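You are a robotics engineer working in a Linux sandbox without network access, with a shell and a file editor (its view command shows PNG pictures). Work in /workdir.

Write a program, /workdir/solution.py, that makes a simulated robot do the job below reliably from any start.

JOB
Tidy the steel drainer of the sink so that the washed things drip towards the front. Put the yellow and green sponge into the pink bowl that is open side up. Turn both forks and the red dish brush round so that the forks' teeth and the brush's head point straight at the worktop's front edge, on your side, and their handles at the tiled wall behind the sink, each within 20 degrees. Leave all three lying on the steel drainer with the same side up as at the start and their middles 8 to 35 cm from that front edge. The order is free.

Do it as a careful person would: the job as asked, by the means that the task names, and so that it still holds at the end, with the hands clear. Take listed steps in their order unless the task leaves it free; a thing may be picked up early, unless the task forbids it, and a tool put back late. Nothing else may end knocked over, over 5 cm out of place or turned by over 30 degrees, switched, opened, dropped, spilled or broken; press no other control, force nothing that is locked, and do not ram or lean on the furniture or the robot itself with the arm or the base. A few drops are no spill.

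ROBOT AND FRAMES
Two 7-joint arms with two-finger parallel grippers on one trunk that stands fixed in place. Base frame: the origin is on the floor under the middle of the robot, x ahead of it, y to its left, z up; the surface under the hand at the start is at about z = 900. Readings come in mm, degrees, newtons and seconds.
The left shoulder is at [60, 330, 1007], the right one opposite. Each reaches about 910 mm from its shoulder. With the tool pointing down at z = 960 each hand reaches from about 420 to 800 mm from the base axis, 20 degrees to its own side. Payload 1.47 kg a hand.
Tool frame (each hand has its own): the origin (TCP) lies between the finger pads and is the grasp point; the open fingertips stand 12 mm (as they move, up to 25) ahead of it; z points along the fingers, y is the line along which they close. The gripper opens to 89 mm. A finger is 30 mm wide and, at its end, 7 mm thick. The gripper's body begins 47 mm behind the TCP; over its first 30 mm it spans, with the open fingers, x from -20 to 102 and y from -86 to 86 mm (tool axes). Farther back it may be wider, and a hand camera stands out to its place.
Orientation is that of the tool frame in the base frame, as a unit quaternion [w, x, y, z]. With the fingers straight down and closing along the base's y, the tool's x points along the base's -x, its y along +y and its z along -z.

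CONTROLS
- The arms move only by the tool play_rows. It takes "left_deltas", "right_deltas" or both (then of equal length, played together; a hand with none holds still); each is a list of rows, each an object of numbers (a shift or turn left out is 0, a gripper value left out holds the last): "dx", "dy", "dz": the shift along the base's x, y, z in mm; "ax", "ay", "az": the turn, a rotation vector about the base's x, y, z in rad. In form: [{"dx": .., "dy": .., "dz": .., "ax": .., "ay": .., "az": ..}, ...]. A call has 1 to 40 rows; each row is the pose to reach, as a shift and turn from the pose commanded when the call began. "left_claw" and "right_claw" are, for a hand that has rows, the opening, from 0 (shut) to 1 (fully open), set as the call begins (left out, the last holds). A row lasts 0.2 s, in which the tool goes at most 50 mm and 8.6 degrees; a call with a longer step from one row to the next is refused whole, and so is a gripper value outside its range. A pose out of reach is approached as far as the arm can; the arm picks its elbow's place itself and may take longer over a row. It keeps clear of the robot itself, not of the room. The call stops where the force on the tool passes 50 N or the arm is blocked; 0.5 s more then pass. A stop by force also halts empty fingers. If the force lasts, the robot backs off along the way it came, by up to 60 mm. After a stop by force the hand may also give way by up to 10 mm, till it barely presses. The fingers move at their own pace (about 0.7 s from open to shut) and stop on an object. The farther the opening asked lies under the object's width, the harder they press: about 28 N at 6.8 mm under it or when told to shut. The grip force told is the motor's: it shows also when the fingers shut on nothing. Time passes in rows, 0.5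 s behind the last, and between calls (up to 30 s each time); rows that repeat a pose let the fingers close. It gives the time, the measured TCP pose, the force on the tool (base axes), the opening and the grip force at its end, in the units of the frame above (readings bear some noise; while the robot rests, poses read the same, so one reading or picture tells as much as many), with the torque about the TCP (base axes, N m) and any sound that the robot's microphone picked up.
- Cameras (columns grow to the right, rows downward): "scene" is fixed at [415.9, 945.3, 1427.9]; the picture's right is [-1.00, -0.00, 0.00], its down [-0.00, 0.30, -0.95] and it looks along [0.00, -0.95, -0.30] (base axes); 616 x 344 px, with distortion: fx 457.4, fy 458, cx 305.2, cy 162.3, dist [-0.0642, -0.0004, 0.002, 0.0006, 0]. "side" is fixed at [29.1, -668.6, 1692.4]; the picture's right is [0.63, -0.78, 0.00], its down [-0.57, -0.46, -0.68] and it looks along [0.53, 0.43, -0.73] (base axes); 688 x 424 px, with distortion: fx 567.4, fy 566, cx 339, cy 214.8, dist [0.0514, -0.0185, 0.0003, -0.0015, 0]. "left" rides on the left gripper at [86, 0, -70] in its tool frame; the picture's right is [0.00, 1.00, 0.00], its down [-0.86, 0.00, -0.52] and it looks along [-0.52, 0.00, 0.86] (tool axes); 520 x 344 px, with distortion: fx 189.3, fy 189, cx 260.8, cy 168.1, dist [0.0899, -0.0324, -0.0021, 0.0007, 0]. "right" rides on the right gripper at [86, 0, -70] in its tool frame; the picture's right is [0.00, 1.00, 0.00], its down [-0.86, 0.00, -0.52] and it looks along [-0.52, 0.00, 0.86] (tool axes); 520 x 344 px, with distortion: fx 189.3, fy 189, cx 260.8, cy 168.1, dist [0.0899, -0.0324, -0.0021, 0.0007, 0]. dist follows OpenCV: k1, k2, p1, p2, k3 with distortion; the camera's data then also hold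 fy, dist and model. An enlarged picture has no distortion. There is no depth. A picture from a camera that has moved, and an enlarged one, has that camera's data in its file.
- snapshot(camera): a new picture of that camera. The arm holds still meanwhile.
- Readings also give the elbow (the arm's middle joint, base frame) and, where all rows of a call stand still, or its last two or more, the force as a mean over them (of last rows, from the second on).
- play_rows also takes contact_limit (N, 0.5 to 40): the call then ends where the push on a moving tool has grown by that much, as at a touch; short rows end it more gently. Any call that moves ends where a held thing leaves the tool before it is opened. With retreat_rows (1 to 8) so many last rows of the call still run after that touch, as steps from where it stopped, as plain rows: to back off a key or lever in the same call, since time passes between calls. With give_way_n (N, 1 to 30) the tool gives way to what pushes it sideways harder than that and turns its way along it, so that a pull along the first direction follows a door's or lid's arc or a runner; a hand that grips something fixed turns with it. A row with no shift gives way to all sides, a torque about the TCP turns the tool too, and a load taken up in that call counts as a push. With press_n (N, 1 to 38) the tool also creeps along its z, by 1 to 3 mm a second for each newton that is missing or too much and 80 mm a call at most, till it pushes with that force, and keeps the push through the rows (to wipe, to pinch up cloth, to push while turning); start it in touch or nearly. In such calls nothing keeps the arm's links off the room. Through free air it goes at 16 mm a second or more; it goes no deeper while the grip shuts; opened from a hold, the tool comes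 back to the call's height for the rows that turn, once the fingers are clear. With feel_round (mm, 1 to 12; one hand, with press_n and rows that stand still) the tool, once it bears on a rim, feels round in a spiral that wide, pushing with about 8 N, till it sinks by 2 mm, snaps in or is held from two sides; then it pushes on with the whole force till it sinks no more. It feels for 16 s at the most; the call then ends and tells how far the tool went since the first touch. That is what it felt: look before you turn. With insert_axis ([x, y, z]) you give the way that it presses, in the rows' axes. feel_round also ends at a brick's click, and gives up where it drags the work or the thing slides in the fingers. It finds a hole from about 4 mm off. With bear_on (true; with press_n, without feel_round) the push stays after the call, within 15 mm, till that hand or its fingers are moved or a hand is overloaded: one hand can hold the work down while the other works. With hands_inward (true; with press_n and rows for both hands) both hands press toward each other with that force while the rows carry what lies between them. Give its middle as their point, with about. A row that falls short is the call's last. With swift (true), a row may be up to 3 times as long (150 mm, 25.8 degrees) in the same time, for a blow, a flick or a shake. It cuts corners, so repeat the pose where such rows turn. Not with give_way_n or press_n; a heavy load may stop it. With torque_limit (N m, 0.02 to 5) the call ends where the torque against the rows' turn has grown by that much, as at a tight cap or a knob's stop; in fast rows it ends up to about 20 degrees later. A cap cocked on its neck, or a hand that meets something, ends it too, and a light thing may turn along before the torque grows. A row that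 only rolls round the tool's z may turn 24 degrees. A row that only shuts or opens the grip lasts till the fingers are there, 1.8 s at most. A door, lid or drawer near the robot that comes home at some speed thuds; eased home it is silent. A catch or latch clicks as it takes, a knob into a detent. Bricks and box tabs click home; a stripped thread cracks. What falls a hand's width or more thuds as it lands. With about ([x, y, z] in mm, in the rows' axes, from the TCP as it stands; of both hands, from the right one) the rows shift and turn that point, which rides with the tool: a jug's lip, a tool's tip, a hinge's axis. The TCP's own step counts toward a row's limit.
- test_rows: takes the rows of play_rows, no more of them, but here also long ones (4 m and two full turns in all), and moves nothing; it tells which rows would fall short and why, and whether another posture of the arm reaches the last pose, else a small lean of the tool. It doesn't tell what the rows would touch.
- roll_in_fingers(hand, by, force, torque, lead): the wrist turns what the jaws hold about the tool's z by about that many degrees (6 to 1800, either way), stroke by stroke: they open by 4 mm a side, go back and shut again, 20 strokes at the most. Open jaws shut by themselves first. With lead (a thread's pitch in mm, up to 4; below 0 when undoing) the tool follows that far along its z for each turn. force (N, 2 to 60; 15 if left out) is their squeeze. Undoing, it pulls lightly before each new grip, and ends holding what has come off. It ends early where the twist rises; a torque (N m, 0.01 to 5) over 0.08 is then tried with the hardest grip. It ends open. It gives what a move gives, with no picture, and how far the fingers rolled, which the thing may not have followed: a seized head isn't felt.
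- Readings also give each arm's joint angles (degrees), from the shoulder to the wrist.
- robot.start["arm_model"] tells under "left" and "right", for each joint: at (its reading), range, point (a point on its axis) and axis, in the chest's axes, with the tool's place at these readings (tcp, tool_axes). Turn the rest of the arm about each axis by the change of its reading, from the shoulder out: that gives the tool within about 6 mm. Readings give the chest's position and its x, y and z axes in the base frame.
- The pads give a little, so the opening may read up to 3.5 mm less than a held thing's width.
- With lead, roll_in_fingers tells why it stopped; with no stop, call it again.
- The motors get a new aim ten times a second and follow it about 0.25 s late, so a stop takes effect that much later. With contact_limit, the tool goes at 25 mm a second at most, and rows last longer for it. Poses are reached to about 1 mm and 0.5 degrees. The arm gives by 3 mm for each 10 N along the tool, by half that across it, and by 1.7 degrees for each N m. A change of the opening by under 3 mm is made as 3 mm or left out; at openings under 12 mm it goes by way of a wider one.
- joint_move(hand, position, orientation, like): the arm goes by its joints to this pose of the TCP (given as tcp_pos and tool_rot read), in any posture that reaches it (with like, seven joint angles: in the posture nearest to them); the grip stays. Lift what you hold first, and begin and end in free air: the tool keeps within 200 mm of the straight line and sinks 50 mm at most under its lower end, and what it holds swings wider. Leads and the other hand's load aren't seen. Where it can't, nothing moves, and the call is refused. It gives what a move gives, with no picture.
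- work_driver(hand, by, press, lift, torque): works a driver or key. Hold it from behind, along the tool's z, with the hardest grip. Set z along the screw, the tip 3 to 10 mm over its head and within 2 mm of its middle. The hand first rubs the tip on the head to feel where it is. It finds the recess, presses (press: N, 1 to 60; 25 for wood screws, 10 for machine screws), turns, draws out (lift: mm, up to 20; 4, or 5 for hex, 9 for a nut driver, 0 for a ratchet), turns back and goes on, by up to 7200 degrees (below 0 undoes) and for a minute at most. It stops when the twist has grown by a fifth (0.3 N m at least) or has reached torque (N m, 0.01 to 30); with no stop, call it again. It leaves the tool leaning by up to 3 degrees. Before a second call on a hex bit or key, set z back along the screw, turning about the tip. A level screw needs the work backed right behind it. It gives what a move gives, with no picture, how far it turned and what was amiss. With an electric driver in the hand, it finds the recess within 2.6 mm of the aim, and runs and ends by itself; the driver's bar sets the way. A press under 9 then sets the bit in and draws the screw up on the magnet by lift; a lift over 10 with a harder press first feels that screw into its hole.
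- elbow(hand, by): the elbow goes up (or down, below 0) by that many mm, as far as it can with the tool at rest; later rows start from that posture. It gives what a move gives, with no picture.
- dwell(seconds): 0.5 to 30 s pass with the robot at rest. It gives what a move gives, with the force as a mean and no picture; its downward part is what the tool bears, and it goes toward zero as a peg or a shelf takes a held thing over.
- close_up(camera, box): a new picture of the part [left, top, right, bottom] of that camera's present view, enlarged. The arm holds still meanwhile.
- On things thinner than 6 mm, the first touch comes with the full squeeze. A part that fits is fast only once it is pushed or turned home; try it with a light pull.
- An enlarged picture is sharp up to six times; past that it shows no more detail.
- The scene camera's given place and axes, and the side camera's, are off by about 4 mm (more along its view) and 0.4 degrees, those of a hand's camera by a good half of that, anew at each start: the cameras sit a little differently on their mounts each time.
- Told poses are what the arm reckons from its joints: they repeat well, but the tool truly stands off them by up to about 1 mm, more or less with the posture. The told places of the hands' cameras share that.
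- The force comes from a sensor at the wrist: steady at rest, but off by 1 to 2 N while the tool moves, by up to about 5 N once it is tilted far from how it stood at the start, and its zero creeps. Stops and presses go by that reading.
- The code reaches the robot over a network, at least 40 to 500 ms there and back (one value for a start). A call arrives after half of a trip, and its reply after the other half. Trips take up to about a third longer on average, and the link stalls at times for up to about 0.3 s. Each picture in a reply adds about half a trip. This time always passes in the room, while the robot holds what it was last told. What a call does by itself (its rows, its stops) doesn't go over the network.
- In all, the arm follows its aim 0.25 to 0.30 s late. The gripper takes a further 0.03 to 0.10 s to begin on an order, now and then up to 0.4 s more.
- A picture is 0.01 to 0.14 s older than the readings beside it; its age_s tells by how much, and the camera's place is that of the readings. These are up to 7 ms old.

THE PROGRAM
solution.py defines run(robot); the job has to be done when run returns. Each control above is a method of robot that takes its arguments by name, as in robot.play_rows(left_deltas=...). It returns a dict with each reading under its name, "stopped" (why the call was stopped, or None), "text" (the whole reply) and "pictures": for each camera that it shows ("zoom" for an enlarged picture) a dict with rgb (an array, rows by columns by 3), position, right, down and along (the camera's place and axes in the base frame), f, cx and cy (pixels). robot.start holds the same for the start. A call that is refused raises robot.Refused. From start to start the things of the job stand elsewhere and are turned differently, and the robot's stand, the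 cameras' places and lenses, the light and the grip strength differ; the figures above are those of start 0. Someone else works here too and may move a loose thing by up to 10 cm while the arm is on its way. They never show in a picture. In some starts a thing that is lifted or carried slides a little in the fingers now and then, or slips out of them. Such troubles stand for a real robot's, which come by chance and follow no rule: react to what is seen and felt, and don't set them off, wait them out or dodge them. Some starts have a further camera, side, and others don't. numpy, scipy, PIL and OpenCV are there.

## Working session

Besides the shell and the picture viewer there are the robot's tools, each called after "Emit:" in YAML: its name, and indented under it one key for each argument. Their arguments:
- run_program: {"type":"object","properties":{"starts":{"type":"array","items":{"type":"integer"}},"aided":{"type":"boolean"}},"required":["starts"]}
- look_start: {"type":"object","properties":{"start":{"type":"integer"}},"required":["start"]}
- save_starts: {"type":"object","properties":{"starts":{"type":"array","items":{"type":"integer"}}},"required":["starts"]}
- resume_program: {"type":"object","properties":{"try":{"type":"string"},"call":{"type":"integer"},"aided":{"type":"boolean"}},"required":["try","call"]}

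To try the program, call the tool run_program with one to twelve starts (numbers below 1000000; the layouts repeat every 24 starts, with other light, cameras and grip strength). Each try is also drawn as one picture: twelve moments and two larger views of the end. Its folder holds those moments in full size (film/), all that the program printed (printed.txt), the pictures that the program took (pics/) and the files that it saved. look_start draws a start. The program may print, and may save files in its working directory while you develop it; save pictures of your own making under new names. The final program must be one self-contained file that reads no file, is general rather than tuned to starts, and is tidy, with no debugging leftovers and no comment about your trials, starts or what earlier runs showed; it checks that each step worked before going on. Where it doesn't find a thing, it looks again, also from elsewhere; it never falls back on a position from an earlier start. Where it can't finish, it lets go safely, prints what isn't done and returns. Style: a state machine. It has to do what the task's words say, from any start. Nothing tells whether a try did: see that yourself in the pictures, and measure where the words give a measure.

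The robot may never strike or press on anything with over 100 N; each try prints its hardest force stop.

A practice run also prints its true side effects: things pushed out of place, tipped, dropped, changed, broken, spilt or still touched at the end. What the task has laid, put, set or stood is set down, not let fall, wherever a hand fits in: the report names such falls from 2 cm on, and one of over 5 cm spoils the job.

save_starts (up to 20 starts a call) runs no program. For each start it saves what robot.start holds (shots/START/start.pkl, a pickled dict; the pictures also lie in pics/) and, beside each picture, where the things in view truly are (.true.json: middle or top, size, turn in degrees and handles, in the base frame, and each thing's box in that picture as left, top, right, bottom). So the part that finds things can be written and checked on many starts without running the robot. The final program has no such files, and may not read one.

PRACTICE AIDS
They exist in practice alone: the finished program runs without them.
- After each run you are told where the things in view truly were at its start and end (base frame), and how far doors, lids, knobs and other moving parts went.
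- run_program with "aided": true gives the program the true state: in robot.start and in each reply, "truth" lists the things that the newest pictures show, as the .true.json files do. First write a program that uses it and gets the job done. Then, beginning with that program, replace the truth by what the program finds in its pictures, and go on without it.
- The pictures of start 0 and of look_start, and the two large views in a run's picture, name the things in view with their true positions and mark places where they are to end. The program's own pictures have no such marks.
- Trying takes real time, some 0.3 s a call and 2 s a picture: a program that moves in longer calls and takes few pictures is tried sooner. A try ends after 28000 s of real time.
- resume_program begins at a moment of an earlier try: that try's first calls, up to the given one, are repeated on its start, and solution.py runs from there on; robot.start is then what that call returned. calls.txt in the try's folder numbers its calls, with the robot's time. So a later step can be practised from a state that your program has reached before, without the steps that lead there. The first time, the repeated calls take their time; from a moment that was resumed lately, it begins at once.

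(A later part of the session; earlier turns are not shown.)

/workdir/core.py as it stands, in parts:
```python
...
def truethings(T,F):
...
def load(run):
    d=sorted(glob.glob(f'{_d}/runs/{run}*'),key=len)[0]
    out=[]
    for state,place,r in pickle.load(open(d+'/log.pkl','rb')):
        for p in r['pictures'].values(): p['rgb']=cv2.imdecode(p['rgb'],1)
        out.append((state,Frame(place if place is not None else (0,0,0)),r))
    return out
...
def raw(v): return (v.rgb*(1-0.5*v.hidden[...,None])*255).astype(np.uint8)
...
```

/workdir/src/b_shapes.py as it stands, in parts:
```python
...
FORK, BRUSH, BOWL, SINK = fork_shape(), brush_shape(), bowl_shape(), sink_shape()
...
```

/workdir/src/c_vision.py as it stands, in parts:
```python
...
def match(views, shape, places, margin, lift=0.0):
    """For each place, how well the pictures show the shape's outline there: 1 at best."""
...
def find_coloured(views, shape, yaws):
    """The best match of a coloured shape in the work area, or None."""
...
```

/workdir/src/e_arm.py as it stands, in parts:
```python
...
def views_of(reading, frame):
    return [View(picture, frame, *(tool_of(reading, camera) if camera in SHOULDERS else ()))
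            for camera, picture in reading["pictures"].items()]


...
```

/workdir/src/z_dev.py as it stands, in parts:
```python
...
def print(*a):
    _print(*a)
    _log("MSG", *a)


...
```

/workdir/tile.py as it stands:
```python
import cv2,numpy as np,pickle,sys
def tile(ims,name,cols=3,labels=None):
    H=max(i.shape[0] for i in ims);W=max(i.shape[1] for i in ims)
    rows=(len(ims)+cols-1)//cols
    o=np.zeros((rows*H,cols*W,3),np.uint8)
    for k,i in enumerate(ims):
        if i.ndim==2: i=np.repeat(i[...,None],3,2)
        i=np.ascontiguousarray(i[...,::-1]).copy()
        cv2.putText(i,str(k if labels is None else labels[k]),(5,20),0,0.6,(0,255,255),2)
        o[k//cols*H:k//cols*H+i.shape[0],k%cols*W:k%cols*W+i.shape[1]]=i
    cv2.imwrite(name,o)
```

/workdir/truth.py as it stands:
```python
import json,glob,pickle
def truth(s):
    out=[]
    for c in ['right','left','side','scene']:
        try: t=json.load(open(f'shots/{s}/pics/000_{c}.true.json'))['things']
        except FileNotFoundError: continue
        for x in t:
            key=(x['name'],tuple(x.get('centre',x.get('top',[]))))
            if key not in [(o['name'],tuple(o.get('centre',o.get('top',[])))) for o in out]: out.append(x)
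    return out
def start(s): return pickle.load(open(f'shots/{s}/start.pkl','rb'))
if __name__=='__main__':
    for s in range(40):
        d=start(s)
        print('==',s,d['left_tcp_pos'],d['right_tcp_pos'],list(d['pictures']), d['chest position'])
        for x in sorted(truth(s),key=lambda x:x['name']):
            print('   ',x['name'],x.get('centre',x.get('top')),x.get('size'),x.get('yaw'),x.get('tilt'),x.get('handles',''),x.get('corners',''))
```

Emit:
run_program:
  starts: [21,3,4,5,8,17,20,23]
  aided: true

```text
start 21: the program ran to its end; ended at 215 s after 116 calls; force stops 0; side effects: none; picture: runs/009_start21/film.png
truly, at the start (base frame, mm): sponge middle [674.0, 290.0, 918.0]; mixing bowl middle [853.0, 389.0, 941.0], turned 108.0 degrees; fork middle [562.0, 301.0, 906.0], turned -45.0 degrees; steel drainer top [686.0, 234.0, 902.0], turned -45.0 degrees; fork middle [672.0, 177.0, 906.0], turned -45.0 degrees; dish brush middle [713.0, 105.0, 921.0], turned 45.0 degrees
truly, at the end (base frame, mm): sponge middle [868.0, 396.0, 939.0]; mixing bowl middle [853.0, 389.0, 941.0], turned 108.0 degrees; fork middle [602.0, 294.0, 906.0], turned 135.0 degrees; steel drainer top [686.0, 234.0, 902.0], turned -45.0 degrees; fork middle [652.0, 243.0, 906.0], turned 135.0 degrees; dish brush middle [699.0, 164.0, 922.0], turned -135.0 degrees; plug middle [724.0, 625.0, 918.0], turned -45.0 degrees; filter tap lever middle [852.0, 561.0, 985.0], turned to -0.0 degrees (shut 0.0, open 60.0); water bottle middle [612.0, 768.0, 1045.0], turned -45.0 degrees; dish soap bottle middle [869.0, 106.0, 1000.0], turned -45.0 degrees
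truly, parts that move: filter tap lever turns from 0 (shut) to 60 (open) degrees: -0 at the start, -0 to -0 on the way, -0 at the end; worktop lamp switch turns from -7 (shut) to 7 (open) degrees: 7 at the start, 7 to 7 on the way, 7 at the end
The drainer is tidy.

start 3: the program ran to its end; ended at 207 s after 126 calls; force stops 0; side effects: none; picture: runs/009_start3/film.png
truly, at the start (base frame, mm): sponge middle [358.0, -254.0, 918.0]; mixing bowl middle [720.0, -175.0, 941.0], turned -88.0 degrees; fork middle [502.0, -124.0, 906.0], turned -97.0 degrees; steel drainer top [500.0, -270.0, 902.0], turned -90.0 degrees; fork middle [515.0, -351.0, 906.0], turned -92.0 degrees; dish brush middle [452.0, -418.0, 922.0], turned -7.0 degrees; dish soap bottle middle [590.0, -531.0, 1000.0], turned -90.0 degrees
truly, at the end (base frame, mm): sponge middle [733.0, -174.0, 938.0]; mixing bowl middle [720.0, -175.0, 941.0], turned -88.0 degrees; fork middle [486.0, -158.0, 906.0], turned 89.0 degrees; steel drainer top [500.0, -270.0, 902.0], turned -90.0 degrees; fork middle [485.0, -229.0, 906.0], turned 89.0 degrees; dish brush middle [484.0, -319.0, 922.0], turned 179.0 degrees; plug middle [804.0, -20.0, 918.0], turned -90.0 degrees; filter tap lever middle [849.0, -156.0, 985.0], turned to -0.0 degrees (shut 0.0, open 60.0); kitchen sink tap spout middle [732.0, 392.0, 1174.0], turned to 0.0 degrees (shut 0.0, open 60.0); water bottle middle [826.0, 160.0, 1045.0], turned -90.0 degrees
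truly, parts that move: kitchen sink tap spout turns from 0 (shut) to 60 (open) degrees: 0 at the start, 0 to 0 on the way, 0 at the end; filter tap lever turns from 0 (shut) to 60 (open) degrees: -0 at the start, -0 to -0 on the way, -0 at the end; pan cupboard door turns from 0 (shut) to 100 (open) degrees: 0 at the start, 0 to 0 on the way, 0 at the end
The drainer is tidy.

start 4: the program ran to its end; ended at 219 s after 124 calls; force stops 0; side effects: none; picture: runs/009_start4/film.png
truly, at the start (base frame, mm): sponge middle [286.0, -271.0, 918.0]; mixing bowl middle [759.0, -367.0, 941.0], turned 95.0 degrees; fork middle [362.0, -177.0, 906.0], turned -91.0 degrees; steel drainer top [450.0, -320.0, 902.0], turned -90.0 degrees; fork middle [371.0, -350.0, 906.0], turned -90.0 degrees; dish brush middle [350.0, -430.0, 921.0], turned 0.0 degrees; dish soap bottle middle [460.0, -540.0, 1000.0], turned -90.0 degrees; plug middle [754.0, -70.0, 918.0], turned -90.0 degrees; water bottle middle [776.0, 110.0, 1045.0], turned -90.0 degrees
truly, at the end (base frame, mm): sponge middle [784.0, -367.0, 944.0]; mixing bowl middle [759.0, -367.0, 941.0], turned 95.0 degrees; fork middle [438.0, -219.0, 906.0], turned 91.0 degrees; steel drainer top [450.0, -320.0, 902.0], turned -90.0 degrees; fork middle [439.0, -290.0, 906.0], turned 90.0 degrees; dish brush middle [448.0, -389.0, 922.0], turned -179.0 degrees; kitchen sink tap spout middle [682.0, 342.0, 1174.0], turned to 0.0 degrees (shut 0.0, open 60.0); plug middle [754.0, -70.0, 918.0], turned -90.0 degrees; filter tap lever middle [799.0, -206.0, 985.0], turned to -0.0 degrees (shut 0.0, open 60.0); water bottle middle [776.0, 110.0, 1045.0], turned -90.0 degrees; dish soap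 bottle middle [460.0, -540.0, 1000.0], turned -90.0 degrees
truly, parts that move: kitchen sink tap spout turns from 0 (shut) to 60 (open) degrees: 0 at the start, 0 to 0 on the way, 0 at the end; filter tap lever turns from 0 (shut) to 60 (open) degrees: -0 at the start, -0 to -0 on the way, -0 at the end; worktop lamp switch turns from -7 (shut) to 7 (open) degrees: 7 at the start, 7 to 7 on the way, 7 at the end; pan cupboard door turns from 0 (shut) to 100 (open) degrees: 0 at the start, 0 to 0 on the way, 0 at the end
The drainer is tidy.

start 5: the program ran to its end; ended at 194 s after 116 calls; force stops 0; side effects: none; picture: runs/009_start5/film.png
truly, at the start (base frame, mm): sponge middle [612.0, -255.0, 918.0]; mixing bowl middle [798.0, -466.0, 940.0], turned 26.0 degrees; fork middle [522.0, -153.0, 906.0], turned -73.0 degrees; steel drainer top [500.0, -270.0, 902.0], turned -90.0 degrees; fork middle [501.0, -367.0, 906.0], turned -90.0 degrees; dish brush middle [480.0, -448.0, 920.0], turned 0.0 degrees; dish soap bottle middle [590.0, -557.0, 1000.0], turned -90.0 degrees
truly, at the end (base frame, mm): sponge middle [820.0, -463.0, 942.0]; mixing bowl middle [798.0, -466.0, 940.0], turned 26.0 degrees; fork middle [487.0, -162.0, 906.0], turned 89.0 degrees; steel drainer top [500.0, -270.0, 902.0], turned -90.0 degrees; fork middle [485.0, -232.0, 906.0], turned 89.0 degrees; dish brush middle [489.0, -353.0, 922.0], turned -179.0 degrees; plug middle [804.0, -20.0, 918.0], turned -90.0 degrees; filter tap lever middle [849.0, -156.0, 985.0], turned to -0.0 degrees (shut 0.0, open 60.0); kitchen sink tap spout middle [732.0, 392.0, 1174.0], turned to 0.0 degrees (shut 0.0, open 60.0); water bottle middle [826.0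, 160.0, 1045.0], turned -90.0 degrees
truly, parts that move: kitchen sink tap spout turns from 0 (shut) to 60 (open) degrees: 0 at the start, 0 to 0 on the way, 0 at the end; filter tap lever turns from 0 (shut) to 60 (open) degrees: -0 at the start, -0 to -0 on the way, -0 at the end; worktop lamp switch turns from -7 (shut) to 7 (open) degrees: 7 at the start, 7 to 7 on the way, 7 at the end
The drainer is tidy.

start 8: the program ran to its end; ended at 264 s after 151 calls; force stops 0; side effects: none; picture: runs/009_start8/film.png
truly, at the start (base frame, mm): sponge middle [403.0, -186.0, 918.0]; mixing bowl middle [781.0, -236.0, 941.0], turned 104.0 degrees; fork middle [582.0, -182.0, 907.0], turned -168.0 degrees; steel drainer top [550.0, -270.0, 902.0], turned -90.0 degrees; fork middle [551.0, -348.0, 906.0], turned -90.0 degrees; dish brush middle [530.0, -428.0, 922.0], turned 0.0 degrees; dish soap bottle middle [640.0, -538.0, 1000.0], turned -90.0 degrees
truly, at the end (base frame, mm): sponge middle [794.0, -235.0, 938.0]; mixing bowl middle [781.0, -236.0, 941.0], turned 104.0 degrees; fork middle [536.0, -166.0, 906.0], turned 90.0 degrees; steel drainer top [550.0, -270.0, 902.0], turned -90.0 degrees; fork middle [534.0, -236.0, 906.0], turned 90.0 degrees; dish brush middle [533.0, -357.0, 922.0], turned 180.0 degrees; plug middle [854.0, -20.0, 918.0], turned -90.0 degrees; filter tap lever middle [899.0, -156.0, 985.0], turned to -0.0 degrees (shut 0.0, open 60.0); water bottle middle [876.0, 160.0, 1045.0], turned -90.0 degrees
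truly, parts that move: filter tap lever turns from 0 (shut) to 60 (open) degrees: -0 at the start, -0 to -0 on the way, -0 at the end; worktop lamp switch turns from -7 (shut) to 7 (open) degrees: 7 at the start, 7 to 7 on the way, 7 at the end
The drainer is tidy.

start 17: the program ran to its end; ended at 227 s after 134 calls; force stops 0; side effects: none; picture: runs/009_start17/film.png
truly, at the start (base frame, mm): sponge middle [549.0, -293.0, 918.0]; mixing bowl middle [789.0, -438.0, 941.0], turned 3.0 degrees; fork middle [483.0, -146.0, 907.0], turned 56.0 degrees; steel drainer top [500.0, -270.0, 902.0], turned -90.0 degrees; fork middle [501.0, -366.0, 906.0], turned -90.0 degrees; dish brush middle [480.0, -448.0, 920.0], turned 0.0 degrees; dish soap bottle middle [590.0, -556.0, 1000.0], turned -90.0 degrees
truly, at the end (base frame, mm): sponge middle [805.0, -437.0, 939.0]; mixing bowl middle [789.0, -438.0, 941.0], turned 3.0 degrees; fork middle [491.0, -166.0, 906.0], turned 90.0 degrees; steel drainer top [500.0, -270.0, 902.0], turned -90.0 degrees; fork middle [484.0, -235.0, 906.0], turned 90.0 degrees; dish brush middle [489.0, -357.0, 922.0], turned 180.0 degrees; plug middle [804.0, -20.0, 918.0], turned -90.0 degrees; filter tap lever middle [849.0, -156.0, 985.0], turned to -0.0 degrees (shut 0.0, open 60.0); kitchen sink tap spout middle [732.0, 392.0, 1174.0], turned to 0.0 degrees (shut 0.0, open 60.0); water bottle middle [826.0, 160.0, 1045.0], turned -90.0 degrees
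truly, parts that move: kitchen sink tap spout turns from 0 (shut) to 60 (open) degrees: 0 at the start, 0 to 0 on the way, 0 at the end; filter tap lever turns from 0 (shut) to 60 (open) degrees: -0 at the start, -0 to -0 on the way, -0 at the end; worktop lamp switch turns from -7 (shut) to 7 (open) degrees: 7 at the start, 7 to 7 on the way, 7 at the end
CARRY: stopped in row 6 (right hand): the held thing left the tool; the commanded pose is now the measured one
The drainer is tidy.

start 20: the program ran to its end; ended at 614 s after 328 calls; force stops 0; side effects: none; picture: runs/009_start20/film.png
truly, at the start (base frame, mm): sponge middle [403.0, -270.0, 918.0]; mixing bowl middle [835.0, -393.0, 941.0], turned -33.0 degrees; fork middle [494.0, -185.0, 906.0], turned -90.0 degrees; steel drainer top [550.0, -320.0, 902.0], turned -90.0 degrees; fork middle [558.0, -337.0, 906.0], turned -86.0 degrees; dish brush middle [561.0, -433.0, 922.0], turned -11.0 degrees; dish soap bottle middle [573.0, -540.0, 1000.0], turned -90.0 degrees
truly, at the end (base frame, mm): sponge middle [439.0, -274.0, 918.0]; mixing bowl middle [835.0, -393.0, 941.0], turned -33.0 degrees; fork middle [494.0, -185.0, 906.0], turned -90.0 degrees; steel drainer top [550.0, -320.0, 902.0], turned -90.0 degrees; fork middle [558.0, -337.0, 906.0], turned -86.0 degrees; dish brush middle [561.0, -433.0, 922.0], turned -11.0 degrees; dish soap bottle middle [573.0, -540.0, 1000.0], turned -90.0 degrees
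truly, parts that move: filter tap lever turns from 0 (shut) to 60 (open) degrees: -0 at the start, -0 to -0 on the way, -0 at the end; worktop lamp switch turns from -7 (shut) to 7 (open) degrees: 7 at the start, 7 to 7 on the way, 7 at the end
CARRY: the bowl is not to be seen
CARRY: the bowl is not to be seen
CARRY: the bowl is not to be seen
CARRY: the bowl is not to be seen
CARRY: the bowl is not to be seen
CARRY: the bowl is not to be seen
CARRY: the bowl is not to be seen
CARRY: the bowl is not to be seen
CARRY: the bowl is not to be seen
CARRY: the bowl is not to be seen
CARRY: the bowl is not to be seen
CARRY: the bowl is not to be seen
CARRY: the bowl is not to be seen
Not done: sponge not in its place, fork not in its place, fork not in its place, brush not in its place.

start 23: the program ran to its end; ended at 198 s after 122 calls; force stops 0; side effects: none; picture: runs/009_start23/film.png
truly, at the start (base frame, mm): sponge middle [687.0, -216.0, 918.0]; mixing bowl middle [837.0, -435.0, 941.0], turned -20.0 degrees; fork middle [538.0, -135.0, 906.0], turned -90.0 degrees; steel drainer top [550.0, -270.0, 902.0], turned -90.0 degrees; fork middle [528.0, -300.0, 906.0], turned -90.0 degrees; dish brush middle [507.0, -380.0, 922.0], turned 0.0 degrees; dish soap bottle middle [617.0, -490.0, 1000.0], turned -90.0 degrees
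truly, at the end (base frame, mm): sponge middle [863.0, -452.0, 948.0]; mixing bowl middle [837.0, -435.0, 941.0], turned -20.0 degrees; fork middle [530.0, -165.0, 906.0], turned 90.0 degrees; steel drainer top [550.0, -270.0, 902.0], turned -90.0 degrees; fork middle [530.0, -235.0, 906.0], turned 90.0 degrees; dish brush middle [533.0, -346.0, 922.0], turned 180.0 degrees; plug middle [854.0, -20.0, 918.0], turned -90.0 degrees; filter tap lever middle [899.0, -156.0, 985.0], turned to -0.0 degrees (shut 0.0, open 60.0); water bottle middle [876.0, 160.0, 1045.0], turned -90.0 degrees; dish soap bottle middle [617.0, -490.0, 1000.0], turned -90.0 degrees
truly, parts that move: filter tap lever turns from 0 (shut) to 60 (open) degrees: -0 at the start, -0 to -0 on the way, -0 at the end; worktop lamp switch turns from -7 (shut) to 7 (open) degrees: 7 at the start, 7 to 7 on the way, 7 at the end
The drainer is tidy.
```

```bash
cd /workdir; cat > brief.sh <<'EOF'
#!/bin/bash
# brief.sh run : scenes and plans only
grep -hE "^(SCENE|CHOOSE|APPROACH|MSG)" /workdir/runs/$1/log.txt | cut -c1-${2:-200}
EOF
chmod +x brief.sh; for s in 3 4 8 17; do echo "== $s"; ./brief.sh 009_start$s | grep -vE "^CHOOSE" | sed 's/drop.*//; s/bottle.*//'; done; sed -n 8,32p runs/009_start20/log.txt | cut -c1-200
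python3 - <<'EOF'
from core import *
ims=[];lab=[]
for s in (20,23,4,5,21,17):
    L=load('009_start%d'%s)
    st,F,r=[x for x in L if x[0]=='CARRY'][0]
    v=views_of(r,F)[0];ims.append(raw(v));b=find_coloured([v],BOWL,[0])
    T=[t for t in truethings(r['truth'],F) if t.name=='bowl'][0]
    print(s,b and (b.place-T.place,round(b.score,2)),match([v],BOWL,[T.place],7))
    lab.append(s)
tile(ims,'view/a.png',3,lab)
EOF
```

```text
== 3
SCENE [ 287.  -263.5   -0.4]  sponge(66,10|-18)0.78 fork(215,144|-7)0.72 fork(228,-87|-2)0.76 brush(164,-154|-8)0.84 bowl(436,93|0)0.91 
APPROACH sponge [ 65.2  12.  -19.2] 0.61 grasp [ 65.2  12.  930.8 -19.2   0. ] 88.8 
SCENE [ 284.6 -260.3   -0.8] home fork(216,142|-7)0.75 fork(231,-88|-2)0.77 brush(169,-156|-7)0.84 bowl(438,94|0)0.91 
APPROACH fork [215.  139.   -6.3] 0.88 grasp [215.  139.  926.7  -6.3   0. ] 31 
SCENE [ 284.6 -260.7   -0.8] home fork(200,107|179)0.76 fork(231,-89|-3)0.72 brush(166,-156|-7)0.85 bowl(438,93|0)0.89 
APPROACH fork [230.9 -86.   -1.7] 0.92 grasp [230.9 -86.  926.7  -1.7   0. ] 31 
SCENE [ 284.8 -260.7   -0.8] home fork(200,107|179)0.75 fork(200,36|179)0.78 brush(166,-156|-7)0.86 bowl(438,93|0)0.82 
APPROACH brush [ 168.9 -154.9   -6.4] 0.99 grasp [ 158.9 -153.7  933.3   -6.4    0. ] 54 
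SCENE [ 285.7 -260.7   -0.6] home fork(200,107|178)0.75 fork(199,35|179)0.77 brush(201,-55|179)0.88 bowl(436,93|0)0.87 
MSG The drainer is tidy.
== 4
SCENE [ 238.5 -324.3    0.3]  sponge(49,52|103)0.99 fork(126,146|-1)0.87 fork(134,-24|-2)0.84 brush(112,-105|-0)0.85 bowl(513,-44|0)0.98 
APPROACH sponge [ 46.6  53.6 104.6] 1.00 grasp [ 46.6  53.6 930.8 -75.4   0. ] 88.8 
SCENE [ 239.2 -325.     0.4] home fork(125,146|-2)0.88 fork(133,-23|-1)0.85 brush(111,-104|-1)0.85 bowl(512,-44|0)0.99 
APPROACH fork [123.6 147.1  -1.5] 1.00 grasp [123.6 147.1 926.7  -1.5   0. ] 17 
SCENE [ 239.2 -326.7    0.5] home fork(203,106|180)0.79 fork(132,-22|-2)0.84 brush(110,-102|-1)0.86 bowl(511,-43|0)1.00 
APPROACH fork [131.1 -24.5  -0.6] 1.00 grasp [131.1 -24.5 926.7  -0.6   0. ] 31 
SCENE [ 239.9 -325.7    0.5] home fork(202,105|180)0.78 fork(202,34|180)0.78 brush(110,-103|-1)0.86 bowl(512,-44|0)0.99 
APPROACH brush [ 111.9 -105.6   -1. ] 0.91 grasp [ 101.9 -105.4  933.3   -1.     0. ] 54 
SCENE [ 239.6 -325.     0.3] home fork(202,105|180)0.78 fork(202,34|180)0.78 brush(210,-63|-180)0.89 bowl(512,-44|0)0.99 
MSG The drainer is tidy.
== 8
SCENE [ 335.3 -271.1    0. ]  sponge(66,85|153)0.98 fork(246,89|-78)0.84 fork(215,-74|1)0.72 brush(192,-156|-0)0.90 bowl(441,36|0)0.95 
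APPROACH sponge [ 65.3  85.7 153.1] 0.94 grasp [ 65.3  85.7 930.8 -26.9   0. ] 88.8 
SCENE [ 336.5 -272.6    0.3]  sponge(228,27|-14)0.57 fork(245,90|-79)0.75 fork(213,-75|-1)0.77 brush(190,-154|-1)0.89 bowl(441,34|0)0.99 
APPROACH sponge [226.   23.3 -14. ] 0.83 grasp [214.4  26.2 930.8 -14.    0. ] 88.8 
SCENE [ 335.6 -270.8    0.1] home fork(245,89|-78)0.85 fork(215,-75|1)0.74 brush(191,-155|-0)0.91 bowl(442,36|0)0.98 
APPROACH fork [244.5  88.  -79.6] 0.58 grasp [244.5  88.  926.7 100.4   0. ] 31 
SCENE [ 335.5 -271.6    0.1] home fork(200,106|-180)0.83 fork(214,-74|1)0.73 brush(191,-155|-0)0.90 bowl(442,37|0)0.99 
APPROACH fork [213.2 -76.2  -0.5] 0.84 grasp [213.2 -76.2 926.7  -0.5   0. ] 31 
SCENE [ 335.1 -270.8    0. ] home fork(200,105|-180)0.84 fork(197,36|-180)0.86 brush(192,-155|-0)0.91 bowl(442,35|0)0.97 
APPROACH brush [ 192.7 -157.3   -0.1] 0.95 grasp [ 182.7 -157.3  933.3   -0.1    0. ] 54 
SCENE [ 335.2 -270.3   -0. ] home fork(201,105|-179)0.84 fork(197,35|-180)0.86 brush(198,-84|180)0.93 bowl(441,36|0)0.99 
MSG The drainer is tidy.
== 17
SCENE [ 288.2 -272.     0.3]  sponge(260,-23|168)0.98 fork(195,126|146)0.89 fork(212,-93|0)0.79 brush(189,-175|-1)0.87 bowl(493,-164|0)0.84 
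APPROACH sponge [259.7 -25.9 171.9] 0.87 grasp [259.7 -25.9 930.8  -8.1   0. ] 88.8 
SCENE [ 288.5 -271.6    0.3] home fork(194,126|146)0.88 fork(212,-93|1)0.77 brush(189,-175|-1)0.88 bowl(491,-162|0)0.80 
APPROACH fork [193.4 127.9 143.6] 0.54 grasp [193.4 127.9 926.7 -36.4   0. ] 31 
SCENE [ 287.  -269.6   -0. ] home fork(205,104|-180)0.85 fork(214,-94|1)0.78 brush(192,-176|-1)0.88 bowl(489,-160|0)0.71 
APPROACH fork [210.5 -95.8  -0.6] 0.90 grasp [210.5 -95.8 926.7  -0.6   0. ] 31 
SCENE [ 287.5 -270.8    0.1] home fork(204,105|-180)0.86 fork(195,36|-180)0.89 brush(191,-175|-1)0.88 bowl(492,-162|0)0.76 
APPROACH brush [ 191.9 -178.4   -0.6] 0.97 grasp [ 181.9 -178.3  933.3   -0.6    0. ] 54 
MSG CARRY: stopped in row 6 (right hand): the held thing left the tool; the commanded pose is now the measured one
SCENE [ 286.5 -269.9   -0. ] home fork(205,104|-180)0.87 fork(196,36|-180)0.88 brush(214,-91|-16)0.91 bowl(492,-160|0)0.73 
APPROACH brush [214.4 -92.2 -15.8] 1.00 grasp [204.8 -89.5 933.3 -15.8   0. ] 54 
SCENE [ 286.7 -269.7   -0.1] home fork(205,104|-180)0.87 fork(196,36|-179)0.88 brush(204,-85|-179)0.93 bowl(494,-161|0)0.81 
MSG The drainer is tidy.
SCENE [ 339.3 -317.1   -0.1]  sponge(64,48|99)0.93 fork(156,134|-0)0.96 fork(220,-16|4)0.76 brush(222,-113|-11)0.94 bowl(495,-72|0)0.89 bottle(235,-216|0)0.83 cpu 2.2
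TRUE  bottle(234,-222,1000|-90|0) bowl(496,-75,941|-33|0) brush(222,-116,922|-11|0) fork(154,132,906|0|0) fork(219,-20,906|4|0) sponge(64,47,918|nan|None)
CHOOSE sponge [63.7 47.6 98.5] 0.93 grasp [ 63.7  47.6 930.8 -81.5   0. ] 88.8 drop [513.5 -72.1 960.    0.   36. ] z 1038
    12 t22 r [  63.4   46.9 1030.6  -81.6    0. ] o88.8 g0.1 F[0.0, -0.2, 0.3]  q [-24 -29  27 131  13  76  79] ez 1285  
    13 t23 r [  63.3   47.1 1030.   -81.5    0.2] o88.8 g0.1 F[0.6, -0.2, 0.2] ELBOW q [ -9 -27  16 131   7  75  85] ez 1292  
APPROACH sponge [65.9 49.6 99.4] 0.93 grasp [ 65.9  49.6 930.8 -80.6   0. ] 88.8 drop [513.5 -72.1 960.    0.   36. ] z 1038
TRUE  bottle(234,-222,1000|-90|0) bowl(496,-75,941|-33|0) brush(222,-116,922|-11|0) fork(154,132,906|0|0) fork(219,-20,906|4|0) sponge(64,47,918|nan|None)
    15 t25 r [ 65.7  49.9 970.8 -80.4  -0. ] o88.8 g0.1 F[0.0, -0.3, 0.3]  q [ -9 -24  17 139   8  65  84] ez 1295  
    16 t28 r [ 66.2  48.6 930.9 -81.   -0.1] o88.8 g0.0 F[-0.2, -0.3, 0.2]  q [ -9 -22  18 144   8  57  84] ez 1297  
    17 t30 r [ 66.5  49.4 932.5 -81.1  -0.2] o44.0 g8.2 F[-0.3, -1.2, 3.0]  q [ -9 -22  18 144   8  57  84] ez 1297  
    18 t31 r [  65.3   48.9 1036.4  -80.6   -0.1] o43.5 g7.9 F[0.0, -0.1, -0.1]  q [ -9 -26  16 129   7  76  84] ez 1293  
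    19 t35 r [ 290.   -10.9 1037.   -40.    18. ] o43.5 g7.5 F[-0.3, 0.1, -0.2]  q [-10   8  16 101 -17  60  52] ez 1291  
    20 t38 r [ 513.5  -72.1 1038.2    0.1   35.9] o43.5 g8.0 F[0.1, 0.1, 0.4]  q [-17  45  21  58 -16  44   2] ez 1181  
MSG CARRY: the bowl is not to be seen
    22 t42 r [ 289.3  -11.1 1036.9  -40.3   18.5] o43.5 g7.9 F[0.4, -0.2, 0.0]  q [ -7   7  12 102 -17  59  53] ez 1291  
    23 t45 r [  65.9   48.9 1038.4  -80.6   -0.5] o43.5 g7.4 F[-0.1, -0.7, 0.0]  q [ -9 -26  15 129   7  76  84] ez 1293  
    24 t48 r [ 66.5  48.9 979.6 -80.6  -0.5] o43.5 g7.7 F[0.0, -0.1, 0.1]  q [ -8 -24  16 138   8  66  84] ez 1294  
    25 t52 r [ 65.7  49.  933.8 -80.6  -0.5] o44.0 g8.3 F[-0.1, -0.4, 1.9]  q [ -8 -22  17 143   8  58  84] ez 1298 STOP stopped in row 14 (right hand): touch 
    26 t53 r [ 65.4  49.  933.7 -80.6  -0.5] o88.8 g0.0 F[-0.1, -0.4, 0.3]  q [ -8 -22  17 143   8  58  84] ez 1298  
    27 t54 r [ 65.   48.9 974.6 -80.6  -0.5] o88.8 g0.0 F[-0.3, 0.0, 0.0]  q [ -8 -25  16 139   8  65  84] ez 1294  
    28 t56 r [  65.7   48.7 1030.7  -80.6   -0.5] o88.8 g0.0 F[0.2, -0.2, 0.0]  q [ -9 -26  15 130   7  75  84] ez 1292  
    29 t58 r [ 120.2   30.  1139.8    0.1   14.3] o88.8 g0.0 F[0.1, -0.2, -0.2]  q [  5 -25   2 117  -1  74   7] ez 1294  
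    31 t60 r [ 149.7 -140.4 1140.5    0.1   19.9] o88.8 g0.0 F[0.0, 0.2, -0.3]  q [  0 -21 -16 115   0  66 -16] ez 1299  
    33 t62 r [ 199.5   -0.1 1139.6   -0.1   45.2] o88.8 g0.1 F[0.4, -0.4, -0.1]  q [  1 -30   1 137  -2  28   4] ez 1287  
    35 t64 r [ 215.6  190.7 1139.5  -20.1   14.7] o88.8 g0.1 F[0.1, 0.7, 0.1]  q [ -1   4  29  87 -14  79  50] ez 1296  
20 None [0.4]
23 (array([ 4.5, -6.3,  0. ]), 0.75) [0.5]
4 (array([ 5.5, -1.8,  0. ]), 0.99) [1.]
5 (array([1.3, 1.9, 0. ]), 0.99) [1.]
21 (array([ 1.5, -2.1,  0. ]), 0.87) [0.8]
17 (array([2.9, 2.5, 0. ]), 0.99) [1.]
```

View /workdir/view/a.png

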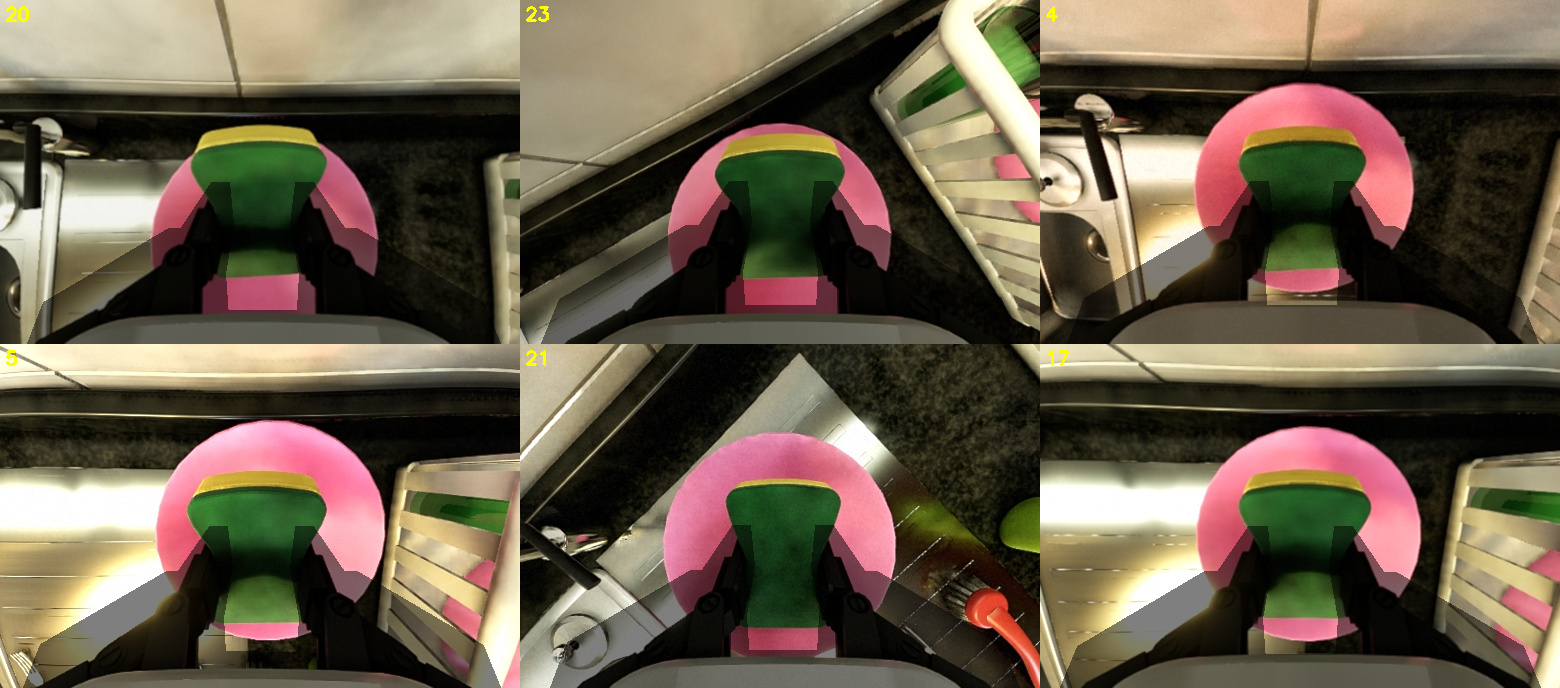

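```bash
cd /workdir && sed -n 8,50p runs/009_start8/log.txt | cut -c1-190 | sed 's/ q \[.*ez [0-9]*//'; grep -B8 -A6 "left the tool" runs/009_start17/log.txt | head -40| cut -c1-190 | sed 's/ q \[.*ez [0-9]*//'
```

```text
    11 t19 r [ 214.4  190.1 1140.7  -20.3   15. ] o88.7 g0.1 F[-0.4, 0.7, 0.2]   
SCENE [ 335.3 -271.1    0. ]  sponge(66,85|153)0.98 fork(246,89|-78)0.84 fork(215,-74|1)0.72 brush(192,-156|-0)0.90 bowl(441,36|0)0.95 bottle(305,-262|0)0.78 cpu 2.2
TRUE  bowl(446,35,941|104|0) brush(195,-157,922|-0|0) fork(216,-77,906|-0|0) fork(247,89,907|-78|1) sponge(68,85,918|nan|None)
CHOOSE sponge [ 66.2  85.1 153.2] 0.98 grasp [ 66.2  85.1 930.8 -26.8   0. ] 88.8 drop [451.3  36.3 960.    0.   20. ] z 1038
    13 t24 r [  66.2   84.9 1030.   -26.5   -0.1] o88.7 g0.1 F[-0.2, 0.1, 0.1]   
    14 t25 r [  66.3   84.9 1030.1  -26.5   -0.1] o88.7 g0.1 F[0.1, 0.0, 0.0] ELBOW  
APPROACH sponge [ 65.3  85.7 153.1] 0.94 grasp [ 65.3  85.7 930.8 -26.9   0. ] 88.8 drop [451.3  36.3 960.    0.   20. ] z 1038
TRUE  bottle(305,-267,1000|-90|0) bowl(446,35,941|104|0) brush(195,-157,922|-0|0) fork(216,-77,906|-0|0) fork(247,89,907|-78|1) sponge(68,85,918|nan|None)
    16 t27 r [ 65.2  85.8 970.8 -27.1  -0. ] o88.7 g0.0 F[-0.1, 0.1, 0.1]   
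    17 t30 r [ 65.3  85.8 930.3 -27.   -0.1] o88.7 g0.1 F[0.0, 0.0, -0.1]   
    18 t32 r [ 65.8  85.9 933.2 -26.8   0.3] o44.5 g8.5 F[-0.1, 0.0, 2.8]   
    19 t34 r [  65.1   84.6 1035.5  -26.8   -0.3] o43.9 g8.0 F[0.0, 0.0, -0.1]   
    20 t37 r [ 258.2   61.3 1036.   -13.5    9.9] o43.9 g8.0 F[-0.3, 0.2, -0.3]   
    21 t40 r [ 451.6   36.5 1038.5   -0.1   20. ] o43.9 g8.2 F[-0.2, 0.3, -0.5]   
    23 t42 r [461.7  33.5 977.4  -0.1  20. ] o43.9 g7.5 F[-0.3, 0.4, -0.2]   
    25 t44 r [461.9  34.5 950.7  -0.1  20.4] o43.9 g8.3 F[-0.8, 0.2, 2.1]  STOP stopped in row 9 (right hand): touch 
    26 t46 r [461.7  34.5 949.8  -0.   19.9] o70.0 g0.0 F[0.1, 0.3, -0.2]   
    27 t47 r [461.   33.4 999.9  -0.1  19.8] o70.0 g0.1 F[-0.1, 0.2, -0.4]   
    28 t49 r [ 461.3   33.1 1029.6   -0.1   19.9] o70.0 g0.0 F[0.0, 0.3, -0.5]   
    29 t52 r [ 119.4   29.8 1139.7    0.1   14.3] o70.0 g0.0 F[-0.1, 0.5, 0.3]   
    30 t53 r [ 120.2   29.8 1140.1    0.1   14.1] o70.0 g0.1 F[0.3, 0.3, -0.2] ELBOW  
    31 t55 r [ 120.4   29.8 1141.1    0.1   14.1] o88.7 g0.1 F[-0.1, 0.3, -0.2]   
    33 t58 r [ 149.7 -138.7 1140.5    0.2   19.8] o88.7 g0.0 F[0.1, 0.4, -0.3]   
    35 t61 r [ 199.9   -1.4 1139.1   -0.2   44.9] o88.7 g0.0 F[0.2, 0.4, -0.7]   
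    36 t62 r [ 199.9   -1.5 1139.1   -0.3   44.9] o88.7 g0.0 F[0.2, 0.4, -0.7] ELBOW  
    38 t64 r [ 215.2  189.5 1140.8  -20.1   15.4] o88.7 g0.0 F[0.0, 0.5, -0.1]   
    40 t69 r [ 279.5   41.  1139.4    0.3   14.8] o88.7 g0.1 F[0.1, 0.2, -0.4]   
    42 t71 r [ 215.5  -60.2 1139.3    0.3    9.9] o88.7 g0.1 F[0.1, 0.2, -0.1]   
    44 t73 r [  69.7  110.  1140.    -0.4    8. ] o88.7 g0.0 F[0.5, -0.1, -0.5]   
    45 t74 r [  69.8  110.2 1140.    -0.3    8. ] o88.7 g0.1 F[0.2, 0.3, -0.2] ELBOW  
    47 t81 r [ 200.2   40.  1140.7   70.3   24.8] o88.7 g0.0 F[0.1, -0.8, -0.3]   
    49 t85 r [ 200.1  -60.1 1139.9  -70.1   25.2] o88.7 g0.1 F[0.3, 1.0, -0.2]   
    51 t88 r [ 260.1 -100.6 1140.5   -0.2   39.9] o88.7 g0.1 F[0.3, 0.4, -0.3]   
SCENE [ 336.5 -272.6    0.3]  sponge(228,27|-14)0.57 fork(245,90|-79)0.75 fork(213,-75|-1)0.77 brush(190,-154|-1)0.89 bowl(441,34|0)0.99 bottle(301,-261|0)0.80 cpu 10.3
TRUE  bottle(302,-267,1000|-90|0) bowl(445,35,941|104|0) brush(193,-156,922|-0|0) fork(214,-76,906|-0|0) fork(246,89,907|-78|1) sponge(229,25,922|nan|None)
CHOOSE sponge [228.   27.2 -14.2] 0.57 grasp [228.   27.2 930.8 -14.2   0. ] 88.8 drop [451.1  33.9 960.    0.   20. ] z 1038
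    53 t96 r [ 227.7   27.2 1030.8  -14.2    0.1] o88.7 g0.1 F[0.2, 0.3, -0.1]   
APPROACH sponge [226.   23.3 -14. ] 0.83 grasp [214.4  26.2 930.8 -14.    0. ] 88.8 drop [439.1  33.9 960.    0.   20. ] z 1038
TRUE  bottle(302,-267,1000|-90|0) bowl(445,35,941|104|0) brush(193,-156,922|-0|0) fork(214,-76,906|-0|0) fork(246,89,907|-78|1) sponge(229,25,922|nan|None)
    55 t98 r [214.6  26.5 970.4 -14.1   0.2] o88.7 g0.0 F[0.2, 0.1, 0.0]   
    56 t100 r [214.4  26.  931.3 -14.1  -0.2] o88.7 g0.0 F[0.4, 0.3, -0.4]   
    57 t102 r [215.   26.6 932.2 -14.1  -0.1] o43.9 g8.9 F[-0.2, 0.1, 2.9]   
    58 t104 r [ 213.6   26.  1036.2  -14.1   -0.1] o43.9 g7.9 F[0.2, 0.3, -0.4]   
    88 t149 r [ 214.9  190.6 1139.9  -20.    15.3] o53.5 g0.1 F[-0.1, 0.0, -0.5]   
    89 t152 r [ 181.7 -175.6 1033.8   -1.1   -0.1] o53.5 g0.0 F[-0.5, 0.5, 0.2]   
APPROACH brush [ 191.9 -178.4   -0.6] 0.97 grasp [ 181.9 -178.3  933.3   -0.6    0. ] 54 drop [ 210.   -75.   933.3 -180.     0. ] z 955
TRUE  bottle(302,-286,1000|-90|0) bowl(501,-168,941|3|0) brush(192,-178,920|-0|5) fork(197,35,906|180|0) fork(204,104,906|180|0) sponge(517,-167,939|nan|None)
    91 t155 r [ 181.2 -178.1  972.8   -0.8   -0.1] o53.5 g0.0 F[0.0, 0.3, -0.2]   
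    92 t157 r [ 181.7 -178.1  933.2   -0.8   -0.1] o53.5 g0.1 F[0.0, -0.1, -0.3]   
    93 t159 r [ 181.8 -178.2  933.4   -0.8   -0. ] o22.0 g28.2 F[0.0, -0.1, -0.3]   
    94 t160 r [ 182.5 -178.3  954.9   -0.3    0. ] o22.0 g28.1 F[0.0, 0.0, -1.3]   
    95 t162 r [208.1 -83.8 959.4  -0.6   0.5] o0.0 g22.5 F[0.1, 0.2, -0.4]  STOP stopped in row 6 (right hand): the held thing left the tool 
MSG CARRY: stopped in row 6 (right hand): the held thing left the tool; the commanded pose is now the measured one
    96 t164 r [208.  -84.1 959.2  -0.6   0.6] o53.5 g0.1 F[0.0, -0.1, -0.4]   
    97 t165 r [207.9 -84.1 974.3  -0.6   0.6] o53.5 g0.0 F[-0.4, -0.1, -0.7]   
    98 t166 r [ 207.9  -84.4 1030.1   -0.6    0.5] o53.5 g0.1 F[0.3, -0.2, -0.6]   
    99 t168 r [ 119.9   30.1 1139.9   -0.    14. ] o53.5 g0.0 F[0.5, 0.1, -0.6]   
   100 t169 r [ 120.9   29.8 1140.4   -0.    14. ] o53.5 g0.1 F[0.1, -0.4, -0.4] ELBOW  
   101 t171 r [ 120.8   29.9 1140.4   -0.    14. ] o88.9 g0.0 F[0.0, -0.1, -0.3]   
```

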